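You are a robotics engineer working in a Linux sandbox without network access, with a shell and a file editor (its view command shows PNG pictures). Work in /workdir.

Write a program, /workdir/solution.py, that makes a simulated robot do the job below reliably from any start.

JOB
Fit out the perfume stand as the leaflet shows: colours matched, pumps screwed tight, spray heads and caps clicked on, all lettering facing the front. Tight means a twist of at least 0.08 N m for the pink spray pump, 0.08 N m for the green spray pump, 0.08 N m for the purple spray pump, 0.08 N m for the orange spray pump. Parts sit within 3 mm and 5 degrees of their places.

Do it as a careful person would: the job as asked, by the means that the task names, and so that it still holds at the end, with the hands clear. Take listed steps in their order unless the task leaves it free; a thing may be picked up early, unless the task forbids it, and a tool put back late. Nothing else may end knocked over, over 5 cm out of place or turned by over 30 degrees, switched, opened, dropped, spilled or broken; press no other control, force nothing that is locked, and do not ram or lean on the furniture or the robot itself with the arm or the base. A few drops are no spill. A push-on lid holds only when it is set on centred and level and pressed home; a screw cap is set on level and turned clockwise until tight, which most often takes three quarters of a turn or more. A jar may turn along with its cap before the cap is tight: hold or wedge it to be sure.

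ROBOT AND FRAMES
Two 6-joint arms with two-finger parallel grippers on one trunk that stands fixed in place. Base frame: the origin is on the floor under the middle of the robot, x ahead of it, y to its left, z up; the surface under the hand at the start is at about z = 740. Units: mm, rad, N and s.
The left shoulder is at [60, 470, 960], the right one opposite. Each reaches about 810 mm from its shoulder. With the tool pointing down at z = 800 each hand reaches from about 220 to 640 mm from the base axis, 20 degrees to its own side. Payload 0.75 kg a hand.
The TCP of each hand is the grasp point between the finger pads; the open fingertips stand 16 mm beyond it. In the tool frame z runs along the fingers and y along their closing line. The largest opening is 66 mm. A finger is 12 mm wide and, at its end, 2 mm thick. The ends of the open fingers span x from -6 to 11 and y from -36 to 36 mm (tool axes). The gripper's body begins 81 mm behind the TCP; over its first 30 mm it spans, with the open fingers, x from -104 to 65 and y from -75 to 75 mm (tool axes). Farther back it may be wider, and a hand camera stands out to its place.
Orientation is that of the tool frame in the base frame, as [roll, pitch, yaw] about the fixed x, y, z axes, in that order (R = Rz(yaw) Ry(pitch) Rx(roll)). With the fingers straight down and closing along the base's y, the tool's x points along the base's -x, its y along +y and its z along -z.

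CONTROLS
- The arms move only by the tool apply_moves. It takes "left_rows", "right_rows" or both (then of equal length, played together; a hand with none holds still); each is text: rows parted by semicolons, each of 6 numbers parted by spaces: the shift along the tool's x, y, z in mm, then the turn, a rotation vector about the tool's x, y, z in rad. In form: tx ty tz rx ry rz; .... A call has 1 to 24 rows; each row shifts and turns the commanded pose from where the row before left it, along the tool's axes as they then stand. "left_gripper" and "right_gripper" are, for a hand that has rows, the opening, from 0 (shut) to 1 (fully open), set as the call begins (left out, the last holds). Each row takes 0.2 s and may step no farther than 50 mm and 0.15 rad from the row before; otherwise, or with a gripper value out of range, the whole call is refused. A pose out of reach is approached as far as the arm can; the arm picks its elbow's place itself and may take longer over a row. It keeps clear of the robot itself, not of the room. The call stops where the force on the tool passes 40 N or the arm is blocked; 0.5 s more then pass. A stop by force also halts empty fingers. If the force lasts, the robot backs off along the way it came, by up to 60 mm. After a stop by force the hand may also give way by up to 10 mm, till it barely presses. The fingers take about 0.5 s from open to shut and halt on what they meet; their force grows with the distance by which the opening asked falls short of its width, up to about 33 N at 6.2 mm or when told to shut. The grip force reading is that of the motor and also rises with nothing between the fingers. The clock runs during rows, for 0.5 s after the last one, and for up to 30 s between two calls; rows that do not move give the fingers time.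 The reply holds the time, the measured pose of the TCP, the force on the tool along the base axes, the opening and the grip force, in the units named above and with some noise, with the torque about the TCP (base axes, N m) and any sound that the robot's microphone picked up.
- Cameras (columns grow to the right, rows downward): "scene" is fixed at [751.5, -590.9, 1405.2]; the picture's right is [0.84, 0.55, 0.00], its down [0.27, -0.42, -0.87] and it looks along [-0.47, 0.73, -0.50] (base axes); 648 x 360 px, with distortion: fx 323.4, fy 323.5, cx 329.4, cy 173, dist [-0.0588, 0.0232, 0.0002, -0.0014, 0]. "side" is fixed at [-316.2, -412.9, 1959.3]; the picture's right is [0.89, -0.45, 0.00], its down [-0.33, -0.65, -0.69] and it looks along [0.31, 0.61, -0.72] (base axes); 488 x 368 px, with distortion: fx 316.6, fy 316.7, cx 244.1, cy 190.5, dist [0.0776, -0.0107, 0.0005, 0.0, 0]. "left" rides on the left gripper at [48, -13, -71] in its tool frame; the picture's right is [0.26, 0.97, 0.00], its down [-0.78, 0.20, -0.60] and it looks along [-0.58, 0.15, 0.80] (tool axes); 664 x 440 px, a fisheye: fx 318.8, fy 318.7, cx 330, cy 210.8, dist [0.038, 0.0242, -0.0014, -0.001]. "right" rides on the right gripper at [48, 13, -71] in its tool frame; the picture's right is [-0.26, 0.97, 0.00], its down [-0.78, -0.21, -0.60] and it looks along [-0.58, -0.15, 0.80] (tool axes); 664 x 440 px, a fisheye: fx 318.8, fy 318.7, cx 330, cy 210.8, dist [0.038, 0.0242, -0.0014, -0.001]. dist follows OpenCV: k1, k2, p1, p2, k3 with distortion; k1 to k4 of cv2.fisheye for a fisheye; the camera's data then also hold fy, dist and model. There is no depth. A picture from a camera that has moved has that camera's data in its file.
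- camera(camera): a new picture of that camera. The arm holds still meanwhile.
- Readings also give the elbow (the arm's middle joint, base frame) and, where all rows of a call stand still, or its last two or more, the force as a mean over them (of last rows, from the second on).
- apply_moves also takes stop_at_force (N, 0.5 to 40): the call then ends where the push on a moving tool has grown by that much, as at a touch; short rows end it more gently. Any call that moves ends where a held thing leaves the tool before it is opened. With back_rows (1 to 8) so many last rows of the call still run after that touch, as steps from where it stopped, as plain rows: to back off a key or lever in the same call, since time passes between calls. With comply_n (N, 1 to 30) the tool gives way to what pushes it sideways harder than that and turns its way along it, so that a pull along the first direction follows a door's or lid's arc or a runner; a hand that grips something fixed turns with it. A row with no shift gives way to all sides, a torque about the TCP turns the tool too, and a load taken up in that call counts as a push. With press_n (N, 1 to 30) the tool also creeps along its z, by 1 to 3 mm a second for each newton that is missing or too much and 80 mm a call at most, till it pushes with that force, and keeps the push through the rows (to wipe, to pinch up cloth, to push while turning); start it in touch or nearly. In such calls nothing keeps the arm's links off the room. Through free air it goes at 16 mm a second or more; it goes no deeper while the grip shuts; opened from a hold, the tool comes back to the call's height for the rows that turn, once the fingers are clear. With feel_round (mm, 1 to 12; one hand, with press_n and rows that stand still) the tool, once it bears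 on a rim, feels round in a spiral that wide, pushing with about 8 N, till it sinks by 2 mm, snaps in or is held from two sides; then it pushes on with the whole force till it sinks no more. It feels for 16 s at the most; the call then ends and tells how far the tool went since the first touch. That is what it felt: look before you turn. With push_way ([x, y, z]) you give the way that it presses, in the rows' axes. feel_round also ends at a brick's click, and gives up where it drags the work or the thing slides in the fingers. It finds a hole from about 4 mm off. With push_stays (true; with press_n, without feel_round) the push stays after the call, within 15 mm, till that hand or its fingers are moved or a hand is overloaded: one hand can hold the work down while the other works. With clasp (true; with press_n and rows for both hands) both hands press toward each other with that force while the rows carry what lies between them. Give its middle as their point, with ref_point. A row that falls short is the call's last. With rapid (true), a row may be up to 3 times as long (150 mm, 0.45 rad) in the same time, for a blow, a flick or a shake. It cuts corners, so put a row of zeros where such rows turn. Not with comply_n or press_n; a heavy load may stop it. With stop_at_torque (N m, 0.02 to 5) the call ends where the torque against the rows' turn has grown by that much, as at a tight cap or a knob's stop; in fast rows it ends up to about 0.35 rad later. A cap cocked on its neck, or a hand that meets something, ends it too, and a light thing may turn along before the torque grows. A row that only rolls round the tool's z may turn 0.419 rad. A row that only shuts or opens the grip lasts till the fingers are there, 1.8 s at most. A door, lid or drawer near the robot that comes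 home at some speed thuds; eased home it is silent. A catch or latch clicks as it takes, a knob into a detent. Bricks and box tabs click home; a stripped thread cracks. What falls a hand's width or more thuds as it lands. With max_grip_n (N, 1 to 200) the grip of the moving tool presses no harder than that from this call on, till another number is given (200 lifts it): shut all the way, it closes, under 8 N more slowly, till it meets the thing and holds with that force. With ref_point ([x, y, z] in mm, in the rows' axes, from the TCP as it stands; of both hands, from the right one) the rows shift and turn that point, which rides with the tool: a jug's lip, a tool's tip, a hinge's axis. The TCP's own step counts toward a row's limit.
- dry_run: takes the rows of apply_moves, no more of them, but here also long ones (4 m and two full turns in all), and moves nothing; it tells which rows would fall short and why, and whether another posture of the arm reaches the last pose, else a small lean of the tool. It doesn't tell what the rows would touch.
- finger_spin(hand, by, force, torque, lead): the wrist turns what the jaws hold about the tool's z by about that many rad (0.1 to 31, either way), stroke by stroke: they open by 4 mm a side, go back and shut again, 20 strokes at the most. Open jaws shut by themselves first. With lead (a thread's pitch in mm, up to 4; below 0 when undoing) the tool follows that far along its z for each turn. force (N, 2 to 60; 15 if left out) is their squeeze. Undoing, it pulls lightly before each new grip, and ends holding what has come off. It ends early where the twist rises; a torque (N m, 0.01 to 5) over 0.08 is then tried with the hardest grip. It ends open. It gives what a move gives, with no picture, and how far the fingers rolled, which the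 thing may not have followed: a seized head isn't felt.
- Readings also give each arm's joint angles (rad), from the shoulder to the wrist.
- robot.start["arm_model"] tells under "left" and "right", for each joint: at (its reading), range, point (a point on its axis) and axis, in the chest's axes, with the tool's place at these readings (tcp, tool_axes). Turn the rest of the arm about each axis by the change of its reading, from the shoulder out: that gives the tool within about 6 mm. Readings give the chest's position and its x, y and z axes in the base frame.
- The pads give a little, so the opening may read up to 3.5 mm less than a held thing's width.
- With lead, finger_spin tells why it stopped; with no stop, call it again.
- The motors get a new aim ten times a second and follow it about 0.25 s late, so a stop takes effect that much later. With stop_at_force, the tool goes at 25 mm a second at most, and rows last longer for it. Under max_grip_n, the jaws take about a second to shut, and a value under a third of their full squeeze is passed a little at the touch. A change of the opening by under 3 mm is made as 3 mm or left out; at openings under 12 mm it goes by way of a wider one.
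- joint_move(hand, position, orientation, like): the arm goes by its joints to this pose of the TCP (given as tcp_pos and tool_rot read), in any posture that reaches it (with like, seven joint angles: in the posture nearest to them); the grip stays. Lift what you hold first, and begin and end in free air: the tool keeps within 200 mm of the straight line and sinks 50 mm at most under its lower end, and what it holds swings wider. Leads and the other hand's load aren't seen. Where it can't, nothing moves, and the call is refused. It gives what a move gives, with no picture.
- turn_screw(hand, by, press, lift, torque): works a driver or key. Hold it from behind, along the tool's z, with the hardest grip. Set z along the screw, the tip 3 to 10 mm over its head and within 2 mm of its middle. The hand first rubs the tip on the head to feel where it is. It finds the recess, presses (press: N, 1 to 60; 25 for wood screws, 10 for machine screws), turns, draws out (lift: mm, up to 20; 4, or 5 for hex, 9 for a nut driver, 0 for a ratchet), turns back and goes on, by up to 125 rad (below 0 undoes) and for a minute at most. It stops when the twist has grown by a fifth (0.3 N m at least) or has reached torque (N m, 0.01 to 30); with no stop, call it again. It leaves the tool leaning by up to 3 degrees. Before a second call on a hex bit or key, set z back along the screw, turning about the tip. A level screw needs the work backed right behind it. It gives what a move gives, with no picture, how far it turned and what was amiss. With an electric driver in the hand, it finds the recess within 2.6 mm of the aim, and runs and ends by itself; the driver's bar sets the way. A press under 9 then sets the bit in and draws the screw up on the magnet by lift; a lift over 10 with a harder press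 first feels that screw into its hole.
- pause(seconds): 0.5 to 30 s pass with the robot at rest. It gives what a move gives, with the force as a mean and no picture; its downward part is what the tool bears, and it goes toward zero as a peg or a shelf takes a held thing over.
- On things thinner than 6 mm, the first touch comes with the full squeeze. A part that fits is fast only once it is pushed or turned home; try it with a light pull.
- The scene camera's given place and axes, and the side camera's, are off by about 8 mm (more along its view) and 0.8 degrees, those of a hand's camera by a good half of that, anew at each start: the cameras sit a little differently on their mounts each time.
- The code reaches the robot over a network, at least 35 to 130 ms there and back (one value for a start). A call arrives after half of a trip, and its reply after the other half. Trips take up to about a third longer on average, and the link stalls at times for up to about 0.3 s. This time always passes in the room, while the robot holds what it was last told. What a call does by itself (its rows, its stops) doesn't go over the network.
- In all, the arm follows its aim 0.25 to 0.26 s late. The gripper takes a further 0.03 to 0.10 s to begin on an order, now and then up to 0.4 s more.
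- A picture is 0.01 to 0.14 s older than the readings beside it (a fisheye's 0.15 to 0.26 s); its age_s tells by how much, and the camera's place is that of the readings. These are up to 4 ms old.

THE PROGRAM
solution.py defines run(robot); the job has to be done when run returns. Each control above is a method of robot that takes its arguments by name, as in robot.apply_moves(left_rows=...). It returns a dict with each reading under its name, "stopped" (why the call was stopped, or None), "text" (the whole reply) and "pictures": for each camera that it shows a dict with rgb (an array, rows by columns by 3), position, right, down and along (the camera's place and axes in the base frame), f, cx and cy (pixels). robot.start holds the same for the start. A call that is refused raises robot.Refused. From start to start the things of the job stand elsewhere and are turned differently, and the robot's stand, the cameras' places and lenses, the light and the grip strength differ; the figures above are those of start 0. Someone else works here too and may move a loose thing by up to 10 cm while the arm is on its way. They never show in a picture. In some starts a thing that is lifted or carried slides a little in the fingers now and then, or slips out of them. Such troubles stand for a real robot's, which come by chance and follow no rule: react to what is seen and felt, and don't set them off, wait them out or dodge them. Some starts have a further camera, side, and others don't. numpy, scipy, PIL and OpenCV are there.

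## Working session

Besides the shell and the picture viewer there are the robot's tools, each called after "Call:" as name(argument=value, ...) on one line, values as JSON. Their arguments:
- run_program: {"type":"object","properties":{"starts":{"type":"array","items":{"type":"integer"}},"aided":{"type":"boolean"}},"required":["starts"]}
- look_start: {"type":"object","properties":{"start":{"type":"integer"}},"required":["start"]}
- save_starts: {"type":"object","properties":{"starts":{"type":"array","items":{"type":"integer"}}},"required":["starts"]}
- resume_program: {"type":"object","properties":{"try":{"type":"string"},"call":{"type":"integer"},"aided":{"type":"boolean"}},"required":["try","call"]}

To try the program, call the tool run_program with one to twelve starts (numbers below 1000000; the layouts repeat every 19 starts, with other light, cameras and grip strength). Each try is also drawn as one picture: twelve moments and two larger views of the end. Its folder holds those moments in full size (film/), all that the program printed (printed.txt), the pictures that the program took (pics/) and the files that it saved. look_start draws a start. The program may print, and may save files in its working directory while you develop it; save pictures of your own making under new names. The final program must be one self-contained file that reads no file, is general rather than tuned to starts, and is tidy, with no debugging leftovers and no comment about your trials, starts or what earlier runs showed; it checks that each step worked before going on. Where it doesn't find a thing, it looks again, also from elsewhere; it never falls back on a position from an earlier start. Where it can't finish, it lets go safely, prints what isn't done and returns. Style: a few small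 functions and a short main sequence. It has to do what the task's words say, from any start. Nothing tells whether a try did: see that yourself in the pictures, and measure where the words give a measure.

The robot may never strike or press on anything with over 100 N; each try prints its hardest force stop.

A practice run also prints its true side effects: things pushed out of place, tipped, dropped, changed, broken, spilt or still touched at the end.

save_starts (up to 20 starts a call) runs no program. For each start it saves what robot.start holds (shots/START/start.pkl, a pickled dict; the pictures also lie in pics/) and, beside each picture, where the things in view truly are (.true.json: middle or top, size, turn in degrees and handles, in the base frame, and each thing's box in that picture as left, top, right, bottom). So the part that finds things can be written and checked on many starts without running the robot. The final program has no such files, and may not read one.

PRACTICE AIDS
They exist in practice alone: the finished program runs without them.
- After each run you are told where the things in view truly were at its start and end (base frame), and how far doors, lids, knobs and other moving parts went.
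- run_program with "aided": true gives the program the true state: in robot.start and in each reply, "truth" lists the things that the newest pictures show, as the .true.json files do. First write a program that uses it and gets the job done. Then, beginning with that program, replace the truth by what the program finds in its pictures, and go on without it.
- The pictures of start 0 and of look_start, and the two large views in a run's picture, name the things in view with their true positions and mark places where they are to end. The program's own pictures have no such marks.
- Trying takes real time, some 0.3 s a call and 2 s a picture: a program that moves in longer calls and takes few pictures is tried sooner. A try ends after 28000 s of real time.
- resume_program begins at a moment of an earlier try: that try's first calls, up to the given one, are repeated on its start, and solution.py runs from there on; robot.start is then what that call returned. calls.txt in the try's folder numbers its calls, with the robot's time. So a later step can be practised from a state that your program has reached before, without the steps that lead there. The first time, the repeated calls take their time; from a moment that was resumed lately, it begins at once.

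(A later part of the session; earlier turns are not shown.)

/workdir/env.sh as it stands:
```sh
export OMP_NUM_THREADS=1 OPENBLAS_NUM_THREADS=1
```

```bash
cd /workdir && . ./env.sh && cmp solution.py v/final_ctx16c.py && echo same && python lint.py | tail -5 && wc solution.py
```

```text
same
attrs never read set()
long outlines 26
long measure_hold 25
max line 130 over 130: 0
[]
  1969  13124 100732 solution.py
```

```bash
cd /workdir && sed -n 1,520p solution.py
```

```text
"""Fits out the perfume stand: bottles, pumps, spray heads, caps and the name plate."""
import collections
import contextlib
import copy
import itertools

import cv2
import numpy as np
from scipy.ndimage import gaussian_filter1d
from scipy.spatial import ConvexHull, cKDTree
from scipy.spatial.transform import Rotation

inv, norm, rad = np.linalg.inv, np.linalg.norm, np.radians
X, Y, Z = np.eye(3)


# ---------------------------------------------------------------- geometry

def frame(turn=(0, 0, 0), at=(0, 0, 0)):
    """A 4 x 4 pose from a rotation (vector or matrix) and a position."""
    turn, pose = np.asarray(turn, float), np.eye(4)
    pose[:3, :3] = turn if turn.ndim == 2 else cv2.Rodrigues(turn)[0]
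    pose[:3, 3] = at
    return pose


def shift(x=0, y=0, z=0):
    return frame(at=(x, y, z))


def turn_of(pose):
    return Rotation.from_matrix(pose[:3, :3]).as_rotvec()


def carry(pose, points):
    return np.asarray(points, float) @ pose[:3, :3].T + pose[:3, 3]


def unit(v):
    return v / (norm(v, axis=-1, keepdims=True) + 1e-12)


def yaw_of(pose):
    return np.arctan2(pose[1, 0], pose[0, 0])


def between(a, b, share):
    """The pose that lies this share of the way from a to b."""
    pose = a @ frame(share * turn_of(inv(a) @ b))
    pose[:3, 3] = a[:3, 3] + share * (b[:3, 3] - a[:3, 3])
    return pose


# ---------------------------------------------------------------- arm kinematics

UPPER, CRANK, FOREARM, HAND = 300.0, 59.55, 300.0, 199.8
LOWEST = np.array([-2.9, -1.7, 0.42, -2.9, 0.2, -2.95])
HIGHEST = np.array([2.9, 1.17, 3.0, 2.9, 2.12, 2.95])


def forward(shoulder, q):
    return (frame(q[0] * Z, shoulder) @ frame(q[1] * Y) @ frame(q[2] * Y, (CRANK, 0, UPPER))
            @ frame(q[3] * Z) @ frame(q[4] * Y, (0, 0, FOREARM)) @ frame(q[5] * Z) @ shift(z=HAND))


def inverse(shoulder, poses):
    """Joint angles (elbow up, wrist bent down) for one or many tool poses. Out of reach, the arm is straight."""
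    axes = poses[..., :3, :3]
    x, y, z = np.moveaxis(poses[..., :3, 3] - HAND * axes[..., 2] - shoulder, -1, 0)
    out, link, crank = np.hypot(x, y), np.hypot(UPPER, CRANK), np.arctan2(CRANK, UPPER)
    bend = np.arccos(np.clip((out ** 2 + z ** 2 - link ** 2 - FOREARM ** 2) / (2 * link * FOREARM), -1, 1))
    waist = np.arctan2(y, x)
    lean = np.arctan2(out, z) - np.arctan2(FOREARM * np.sin(bend), link + FOREARM * np.cos(bend))
    cw, sw, cp, sp = np.cos(waist), np.sin(waist), np.cos(lean + bend), np.sin(lean + bend)
    forearm = np.stack([np.stack([cw * cp, sw * cp, -sp], -1), np.stack([-sw, cw, 0 * cw], -1),
                        np.stack([cw * sp, sw * sp, cp], -1)], -2)
    w = forearm @ axes
    return np.stack([waist, lean - crank, bend + crank, np.arctan2(w[..., 1, 2], w[..., 0, 2]),
                     np.arccos(np.clip(w[..., 2, 2], -1, 1)), np.arctan2(w[..., 2, 1], -w[..., 2, 0])], -1)


# ---------------------------------------------------------------- one arm

OPEN = 66.0
FRICTION = np.array([2.1, 18.5, 6.6, 4.0, 3.6, 3.0]) / 1000
STIFFNESS = np.array([43, 265, 227, 78, 37, 10.4]) * 1000
STILL = '0 0 0 0 0 0'


class Trouble(Exception):
    """A step did not work out."""


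class NoWay(Trouble):
    """No free path was found, and nothing has moved."""


class Blocked(Trouble):
    """The hand was kept from a place."""


def overreach(q):
    """How far joint angles lie beyond their limits."""
    return np.maximum(LOWEST - q, q - HIGHEST).max(-1)


def within_limits(q, margin=0.0):
    return overreach(q) < -margin


def read_pose(reply, side):
    return frame(Rotation.from_euler('xyz', reply[side + '_tool_rot']).as_matrix(), reply[side + '_tcp_pos'])


def joint_path(stops):
    """Joint angles, one set for each row, that lead through the stops."""
    path = []
    for start, end in zip(stops, stops[1:]):
        count = int(np.ceil(max(abs(end - start) / [0.07, 0.06, 0.08, 0.12, 0.12, 0.13]) - 1e-6))
        path += [start + (end - start) * (i + 1) / count for i in range(count)]
    return np.array(path or stops[-1:])


class Arm:
    """Moves a hand in true coordinates. Its errors are those of the joints, the base, the camera and the lens."""

    def __init__(self, robot, side):
        start = robot.start
        self.robot, self.side, self.sign = robot, side, 1 if side == 'left' else -1
        self.shoulder = np.add(start['chest position'], start['arm_model'][side]['point'][1])
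        picture = start['pictures'][side]
        axes = Rotation.from_matrix(np.column_stack([picture[k] for k in ('right', 'down', 'along')]))
        self.drawn_mount = inv(read_pose(start, side)) @ frame(axes.as_matrix(), picture['position'])
        self.errors, self.white, self.snaps = np.zeros(16), np.ones(3), 0
        self.read(start)
        self.aim = self.joints

    def read(self, reply):
        self.reply, self.snaps = reply, self.snaps + ('snap' in reply['text'].partition('heard')[2])
        self.joints = inverse(self.shoulder, read_pose(reply, self.side))
        self.opening = reply[self.side + '_opening']

    def tool(self, joints=None, errors=None):
        errors = self.errors if errors is None else errors
        return forward(self.shoulder + errors[6:9], (self.joints if joints is None else joints) + errors[:6])

    def mount(self, errors=None):
        errors = self.errors if errors is None else errors
        return self.drawn_mount @ frame(errors[12:15], errors[9:12])

    def solve(self, poses):
        return inverse(self.shoulder + self.errors[6:9], poses) - self.errors[:6]

    def reaches(self, poses, margin=0.0):
        return within_limits(self.solve(poses), margin)

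    def lag(self, joints):
        """How far each joint's aim must lead it to overcome friction, and the sag under gravity."""
        spread = (norm(carry(self.tool(joints), -100 * Z)[:2] - self.shoulder[:2]) - 450) / 100
        shoulder = np.eye(6)[1] * spread / 1000
        return FRICTION + 3.4 * shoulder, -4.5 * shoulder

    def preload(self, joints, force):
        """How far each joint's aim must lead it for the fingertips to push down with this force."""
        heights = [carry(self.tool(joints + 1e-4 * nudge), 10 * Z)[2] for nudge in np.eye(7, 6)]
        return force * (heights[6] - np.array(heights[:6])) / 1e-4 / STIFFNESS

    def play(self, rows, **options):
        for first in range(0, len(rows), 24):
            self.read(self.robot.apply_moves(**{self.side + '_rows': ';'.join(rows[first:first + 24])}, **options))
            if self.reply['stopped']:
                self.aim = self.joints
                raise Blocked('the %s arm was %s' % (self.side, self.reply['stopped']))

    def send(self, aims, rest=0, **options):
        """Sets the joints' aims one after the other, as rows."""
        pose, rows = forward(self.shoulder, self.aim), []
        for self.aim in aims:
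            goal = forward(self.shoulder, self.aim)
            count = int(max(norm(goal[:3, 3] - pose[:3, 3]) / 48, norm(turn_of(inv(pose) @ goal)) / 0.145)) + 1
            for left in range(count, 0, -1):
                step = inv(pose) @ between(pose, goal, 1 / left)
                rows.append(' '.join('%.5f' % v for v in (*step[:3, 3], *turn_of(step))))
                pose = pose @ step
        self.play(rows + [STILL] * rest, **options)

    def outcome(self, aims):
        """Where friction leaves the joints after these aims."""
        joints = self.joints
        for aim in aims:
            band, sag = self.lag(joints)
            joints = np.clip(joints, aim - sag - band, aim - sag + band)
        return joints

    def drive(self, aims, rest=0, **options):
        """Sends aims, and learns from where the joints come to rest how far the true aim has strayed."""
        begin, expected = self.joints, self.outcome(aims)
        self.send(aims, rest, **options)
        band, sag = self.lag(self.joints)
        lead = np.where(abs(self.joints - begin) > 0.002, self.aim - expected, self.aim - self.joints) - sag
        self.aim = self.joints + sag + np.clip(lead, -band, band)

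    def lead(self, path):
        """The aims that take the joints along a path against their friction."""
        band, sag = self.lag(self.joints)
        last, slack, aims = self.joints, np.clip((self.aim - self.joints - sag) / band, -1, 1), []
        for q in path:
            moves = abs(q - last) > 0.0008
            slack, last = np.where(moves, np.sign(q - last), slack), np.where(moves, q, last)
            band, sag = self.lag(q)
            aims.append(last + sag + slack * band)
        return aims

    def follow(self, path, rest=0, **options):
        self.drive(self.lead(path), rest, **options)

    def straight(self, goal, step):
        here = self.tool()
        count = int(max(norm(goal[:3, 3] - here[:3, 3]) / step, norm(turn_of(inv(here) @ goal)) / 0.1)) + 1
        path = self.solve(np.array([between(here, goal, (i + 1) / count) for i in range(count)]))
        if overreach(path).max() > max(0.06, overreach(self.solve(here)) + 0.02):
            raise NoWay('the %s hand cannot reach there' % self.side)
        return path

    def line(self, goal, step=12.0, **options):
        self.follow(self.straight(goal, step), **options)

    def glide(self, point, spot):
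        """Lowers a point of the tool to a spot, with rows that do not turn: those are the most exact. Gives the miss."""
        aimed, here = forward(self.shoulder, self.aim), carry(self.tool(), point)
        way, move, aims = np.r_[spot[:2], min(spot[2], here[2] - 0.2)] - here, np.zeros(3), []
        for share in np.linspace(0, 1, int(norm(way) / 4) + 2)[1:]:
            for _ in range(20):
                aim = inverse(self.shoulder, shift(*move) @ aimed)
                if not within_limits(aim, -0.2):
                    raise NoWay('the %s hand cannot reach there' % self.side)
                move = move + 0.7 * (here + share * way - carry(self.tool(self.outcome(aims + [aim])), point))
            aims.append(aim)
        self.drive(aims)
        return carry(self.tool(), point) - spot

    def descend(self, goal, point, tolerance):
        """Comes down to a pose, square to the closing line and most exactly with one point of the tool. Gives the miss."""
        wrist, square = carry(goal, -HAND * Z) - self.shoulder, Z - goal[2, 1] * goal[:3, 1]
        slant = square / square[2] + 0.12 * np.sign(wrist[2]) * unit(wrist * [1, 1, 0])  # This keeps the elbow turning one way.
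        self.line(shift(*17 * slant) @ goal)
        for height in (8, 0, -0.5):
            miss = self.glide(point, carry(goal, point) + height * slant)
            if miss[2] > 7.5 or not height and norm(miss[:2]) < tolerance and miss[2] < 1.5:
                break
        return miss + height * slant

    def push(self, height, force):
        """Goes straight down towards a height and ends with a downward force. Gives the height that is left."""
        aims = self.lead(self.straight(shift(z=min(height - self.tool()[2, 3], -1)) @ self.tool(), 3))
        self.send(aims + [aims[-1] + self.preload(self.joints, share * force)
                          for share in np.linspace(0, 1, int(force / 4) + 2)[1:]], 1)
        return self.tool()[2, 3] - height

    def roll(self, angle, step, sink=0.0, **options):
        """Turns the last joint alone. Gives the twist that it is left with."""
        count = int(abs(angle) / step) + 1
        self.aim = inverse(self.shoulder, forward(self.shoulder, self.aim) @ frame(angle * Z, sink * Z))
        self.play(['0 0 %.4f 0 0 %.5f' % (sink / count, angle / count)] * count, **options)
        return self.reply[self.side + '_wrist_torque'][2]

    def relax(self):
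        """Takes the load off the joints without moving them."""
        self.send(np.linspace(self.aim, self.joints + self.lag(self.joints)[1], 3)[1:])

    def grip(self, width, rest=3, **options):
        self.send([], rest, **{self.side + '_gripper': min(width / OPEN, 1)}, **options)


# ---------------------------------------------------------------- pictures

TABLE, STAND_TOP = 740.0, 770.0
FINGER = np.array([[(x, y, z) for x in xs for y in ys] for xs, ys, z in (
    ((-1.2, 8.5), (-0.2, 2), 15.8), ((-22, 20.5), (5.7, 26.5), -42), ((-26, 29), (6.5, 32), -50),
    ((-26, 30), (7, 35), -62), ((-20, 26), (8, 38), -81))])


def fingers(opening):
    """The corners of both fingers' cross sections, from the tip back, in the tool frame."""
    return (FINGER + opening / 2 * Y) * np.array([[1, 1, 1], [1, -1, 1]])[:, None, None]


def sample(image, pixels):
    flat = pixels.reshape(-1, pixels.shape[-2], 2).astype(np.float32)
    out = cv2.remap(image, flat[..., 0], flat[..., 1], cv2.INTER_LINEAR)
    return out.reshape(pixels.shape[:-1] + image.shape[2:])


class View:
    """A picture from a hand's camera."""

    def __init__(self, arm, picture=None):
        picture = picture or arm.robot.camera(camera=arm.side)['pictures'][arm.side]
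        self.arm, self.joints, self.opening = arm, arm.joints, arm.opening
        self.focal, self.centre = np.array([picture['f'], picture['fy']]), np.array([picture['cx'], picture['cy']])
        self.bend = np.r_[picture['dist'][::-1], 1]
        self.image = cv2.GaussianBlur(picture['rgb'].astype(np.float32), (0, 0), 0.7)
        self.labels, self.load = {}, []
        self.place()

    def place(self):
        """Works out where the camera was and which pixels the fingers leave free."""
        self.eye = self.arm.tool(self.joints) @ self.arm.mount()
        free = np.zeros(self.image.shape[:2], np.uint8)
        free[3:-3, 3:-3] = 255
        for finger in carry(inv(self.arm.mount()), fingers(self.opening)):
            for a, b in zip(finger, finger[1:]):
                sections = [self.lens(a + share * (b - a)) for share in np.linspace(0, 1, 5)]
                for pair in zip(sections, sections[1:]):
                    cv2.fillConvexPoly(free, cv2.convexHull(np.vstack(pair).round().astype(np.int32)), 0)
        self.free = cv2.erode(free, np.ones((5, 5)))

    def paint(self, mask, solids, value, grow=0):
        """Draws convex solids into a mask."""
        for corners in solids:
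            seen = carry(inv(self.eye), corners)
            if (seen[:, 2] > 0.2 * norm(seen, axis=1)).all():
                hull = cv2.convexHull((self.lens(seen) * 8).round().astype(np.int32))
                cv2.fillConvexPoly(mask, hull, value, shift=3)
                if grow:
                    cv2.polylines(mask, [hull], True, value, 2 * grow, shift=3)
        return mask

    def past(self, solids):
        """This view without the pixels that the solids cover."""
        view = copy.copy(self)
        view.free = self.paint(self.free.copy(), solids, 0, 3)
        return view

    def lens(self, points, zoom=None):
        off = np.hypot(points[..., 0], points[..., 1]) + 1e-9
        angle = np.minimum(np.arctan2(off, points[..., 2]), 1.6)
        scale = angle * np.polyval(self.bend, angle ** 2) / off * (1 + (self.arm.errors[15] if zoom is None else zoom))
        return points[..., :2] * scale[..., None] * self.focal + self.centre

    def project(self, points):
        return self.lens(carry(inv(self.eye), points))

    def labels_at(self, pixels):
        if not self.labels:
            self.labels['all'] = labels_of(self.image, self.arm.white)
        column, row = np.moveaxis(np.clip(pixels + 0.5, 0, np.subtract(self.free.shape[::-1], 1)).astype(int), -1, 0)
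        return np.where(self.free[row, column] > 0, self.labels['all'][row, column], LABEL['hidden'])

    def from_above(self, grid):
        """The picture and its free pixels at a grid of points."""
        pixels = self.project(grid)
        return sample(self.image, pixels), sample(self.free, pixels) > 252


def level_grid(xs, ys, z):
    return np.stack(np.meshgrid(xs, ys, [z], indexing='ij'), -1)[:, :, 0]


def least_squares(residuals, sigma, scale, rounds, start):
    """Robust Gauss-Newton fit of values expected near zero. Sigma holds how large they may be."""
    x = start / sigma
    for _ in range(rounds):
        miss = residuals(x * sigma)
        slope = np.array([residuals((x + 1e-4 * e) * sigma) - miss for e in np.eye(len(x))]) / 1e-4
        change = np.zeros(len(x))
        for _ in range(4):
            weighted = slope / (1 + ((miss + change @ slope) / scale) ** 2)
            normal = weighted @ slope.T + np.eye(len(x))
            change = -np.linalg.solve(normal, weighted @ miss + x)
        x = x + change
    return x * sigma


class Edges:
    """Where a picture shows the edges on which given points of a model should lie."""

    def __init__(self, view, pose, points, tangents, strength, reach, free=None):
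        pixels = view.project(carry(pose, points))
        along = unit(view.project(carry(pose, points + 0.05 * tangents)) - pixels)
        self.view, self.points, self.normals = view, points, along[:, ::-1] * [-1, 1]
        offsets = np.arange(-reach - 2.5, reach + 2.6, 0.5)
        lines = pixels[:, None] + offsets[:, None] * self.normals[:, None]
        profile = sum(sample(view.image, lines + side * along[:, None]) for side in (-1.2, 0, 1.2)) / 3
        power, offsets = strength(profile), offsets[4:-4]
        peaks = np.where((power[:, 1:-1] >= power[:, 2:]) & (power[:, 1:-1] >= power[:, :-2]), power[:, 1:-1], 0)
        best = np.argmax(peaks * np.exp(-0.8 * (offsets[1:-1] / reach) ** 2), 1)
        a, b, c = (power[np.arange(len(best)), best + i] for i in range(3))
        self.offsets = offsets[best + 1] + 0.25 * np.clip((a - c) / (a - 2 * b + c - 1e-9), -1, 1)
        self.found = pixels + self.offsets[:, None] * self.normals
        self.free = sample(view.free if free is None else free, np.stack([pixels, self.found], 1)).min(1) > 252
        self.weights = np.clip((peaks[np.arange(len(best)), best] - 0.04) / 0.12, 0, 1) * self.free

    def misses(self, in_camera, zoom=None):
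        return ((self.view.lens(carry(in_camera, self.points), zoom) - self.found) * self.normals).sum(1) * self.weights

    def hits(self):
        return (abs(self.offsets) < 1) & (self.weights > 0.4)


def in_sight(edges):
    return sum(marks.free.sum() for marks in edges)


def share_found(edges, least=1):
    """Of the model's points that are in sight, the share that lies on edges."""
    return sum(marks.hits().sum() for marks in edges) / max(in_sight(edges), least)


def contrast(profile):
    """The step in brightness and in hue across each place of the profiles, relative to the brightness there."""
    inner, outer = profile[:, 2:-6], profile[:, 6:-2]
    step = (outer - inner) / ((outer + inner).mean(2, keepdims=True) / 2 + 15)
    return step.mean(2), norm(step - step.mean(2, keepdims=True), axis=2)


def any_edge(profile):
    bright, hue = contrast(profile)
    return np.hypot(0.7 * bright, 2 * hue)


def fit(match, pose, sigma, reaches, axes=None):
    """Moves a model onto its edges. Sigma holds the leeway: turns, then shifts, along the axes of a given pose."""
    axes = shift(*pose[:3, 3]) if axes is None else axes

    def moved(x):
        return axes @ frame(x[:3], x[3:]) @ inv(axes) @ pose

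    x, sigma = np.zeros(6), np.array(sigma, float)
    for reach in reaches:
        edges = match(moved(x), reach)
        x = least_squares(lambda x: np.concatenate([e.misses(inv(e.view.eye) @ moved(x)) for e in edges]),
                          sigma, max(reach / 5, 0.5), 1, x)
    return moved(x), match(moved(x), 2)


# ---------------------------------------------------------------- the stand and the calibration on it

POCKETS = np.array([((i - 1.5) * 57, 11, 0) for i in range(4)])
SLOT = np.array([0, -29, 0])


def segments(corners, counts):
    """Points and tangents along a chain of corners."""
    corners = np.array(corners, float)
    lines = [(a + (b - a) * np.arange(1, n + 1)[:, None] / (n + 1), np.tile(unit(b - a), (n, 1)))
             for a, b, n in zip(corners, corners[1:], counts)]
    return np.concatenate(lines, 1)


def rectangle(centre, x, y, z, counts):
    return segments(centre + np.array([(-x, -y, z), (x, -y, z), (x, y, z), (-x, y, z), (-x, -y, z)]), counts * 2)


RIM = rectangle(0, 120, 42.5, 0, (40, 14))
HOLES = np.concatenate([rectangle(p, 16.5, 16.5, -1.1, (8, 8)) for p in POCKETS]
                       + [rectangle(SLOT, 60.4, 1.6, -0.6, (24, 1))], 1)


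def hole_edge(profile):
    return np.maximum(contrast(profile)[0], 0)


def stand_edges(views):
    return lambda pose, reach: [Edges(view, pose, *lines, strength, reach) for view in views
                                for lines, strength in ((RIM, any_edge), (HOLES, hole_edge))]


def stand_guesses(view, centre, span, yaws):
    """Likely poses of the stand, from its dark holes and its grey top in the picture seen from above."""
    xs, ys = (c + np.arange(-span - 135, span + 136, 3.0) for c in centre[:2])
    image, free = view.from_above(level_grid(xs, ys, STAND_TOP))
    free = free.astype(np.float32)
    light = np.log(image.mean(2) + 10)
    dark = (cv2.GaussianBlur(light * free, (0, 0), 6) / (cv2.GaussianBlur(free, (0, 0), 6) + 1e-3) - light)
    warm = (image[..., 0] - image[..., 2]) / (image.max(2) + 5)
    grey = np.median(warm[free > 0]) - 0.08 - warm if free.any() else warm
    guesses = []
    for yaw in yaws:
        x, y, _ = np.moveaxis(carry(frame(-yaw * Z), level_grid(*[np.arange(-135, 136, 3.0)] * 2, 0)), -1, 0)
        top = (abs(x) < 120) & (abs(y) < 42.5)
        holes = top & ((abs((x + 114) % 57 - 28.5) < 16.5) & (abs(y - 11) < 16.5) | (abs(x) < 60) & (abs(y + 29) < 3))
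        pattern = np.where(holes, 1, top * -holes.sum() / (top & ~holes).sum())
        outline = np.where(top, 1, -2.0 * ((abs(x) < 130) & (abs(y) < 52)))
        score = sum(cv2.matchTemplate(np.clip(seen, -top_value, top_value) * free, wanted.astype(np.float32), cv2.TM_CCORR)
                    for seen, top_value, wanted in ((dark, 0.5, pattern), (2 * grey, 0.1, outline)))
        i, j = np.unravel_index(score.argmax(), score.shape)
        guesses.append((score.max(), frame(yaw * Z, (xs[i + 45], ys[j + 45], STAND_TOP))))
    return [pose for _, pose in sorted(guesses, key=lambda guess: -guess[0])]


def spot_stand(view, near=None):
    """The stand as one picture shows it, with its edges, or None."""
    guesses = (stand_guesses(view, (400, 20), 260, rad(np.arange(0, 360, 6)))[:6] if near is None else
               stand_guesses(view, near[:3, 3], 45, yaw_of(near) + rad(np.arange(-9, 10, 3)))[:2])
    fits = [fit(stand_edges([view]), guess, [0.05] * 3 + [15] * 3, (8, 6, 4, 3, 2, 2)) for guess in guesses]
    pose, (rim, holes) = max(fits, key=lambda found: sum(edges.hits().sum() for edges in found[1]))
    if holes.hits().sum() > max(70, 0.6 * holes.free.sum()) and rim.hits().sum() > max(30, 0.5 * rim.free.sum()):
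        return pose, (rim, holes)


def finger_edges(view):
    """The outline of the open fingers, which ties the camera to the tool."""
    outline = segments([(-23.1, 6.04, -45), (-1.16, -0.19, 15.75), (8.5, -0.19, 15.75)], (24, 3))
    outline = np.concatenate([outline, segments([(8.5, 1.99, 15.8), (15.1, 15.4, -16)], [16])], 1)
    points = np.vstack([(outline[0] + view.opening / 2 * Y) * (1, side, 1) for side in (1, -1)])
    tangents = np.vstack([outline[1] * (side, 1, side) for side in (1, -1)])
    tool, everywhere = view.arm.tool(view.joints), np.full_like(view.free, 255)
    first = Edges(view, tool, points, tangents, any_edge, 2, everywhere)
    shifts = np.array(list(itertools.product(np.arange(-9, 9.1), np.arange(-9, 9.1), np.arange(-16, 16.1, 2))))
    pixels = view.lens(carry(inv(view.arm.mount()), points) + shifts[:, None])
    light = np.log(cv2.GaussianBlur(view.image.mean(2), (0, 0), 1.5) + 10)
    score = abs(sample(light, pixels + 2.5 * first.normals) - sample(light, pixels - 2.5 * first.normals)).clip(0, 0.5).sum(1)
    guess = shift(*view.eye[:3, :3] @ shifts[score.argmax()]) @ tool
    return fit(lambda pose, reach: [Edges(view, pose, points, tangents, any_edge, reach, everywhere)],
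               guess, [0.008] * 3 + [3] * 3, (5, 4, 3, 2))[1][0]


ERROR_SIZES = np.r_[rad([1, 1, 1, 2.5, 2.5, 2.5]), 1, 1, 4, 6, 6, 8, rad([0.6] * 3), 0.006]
```

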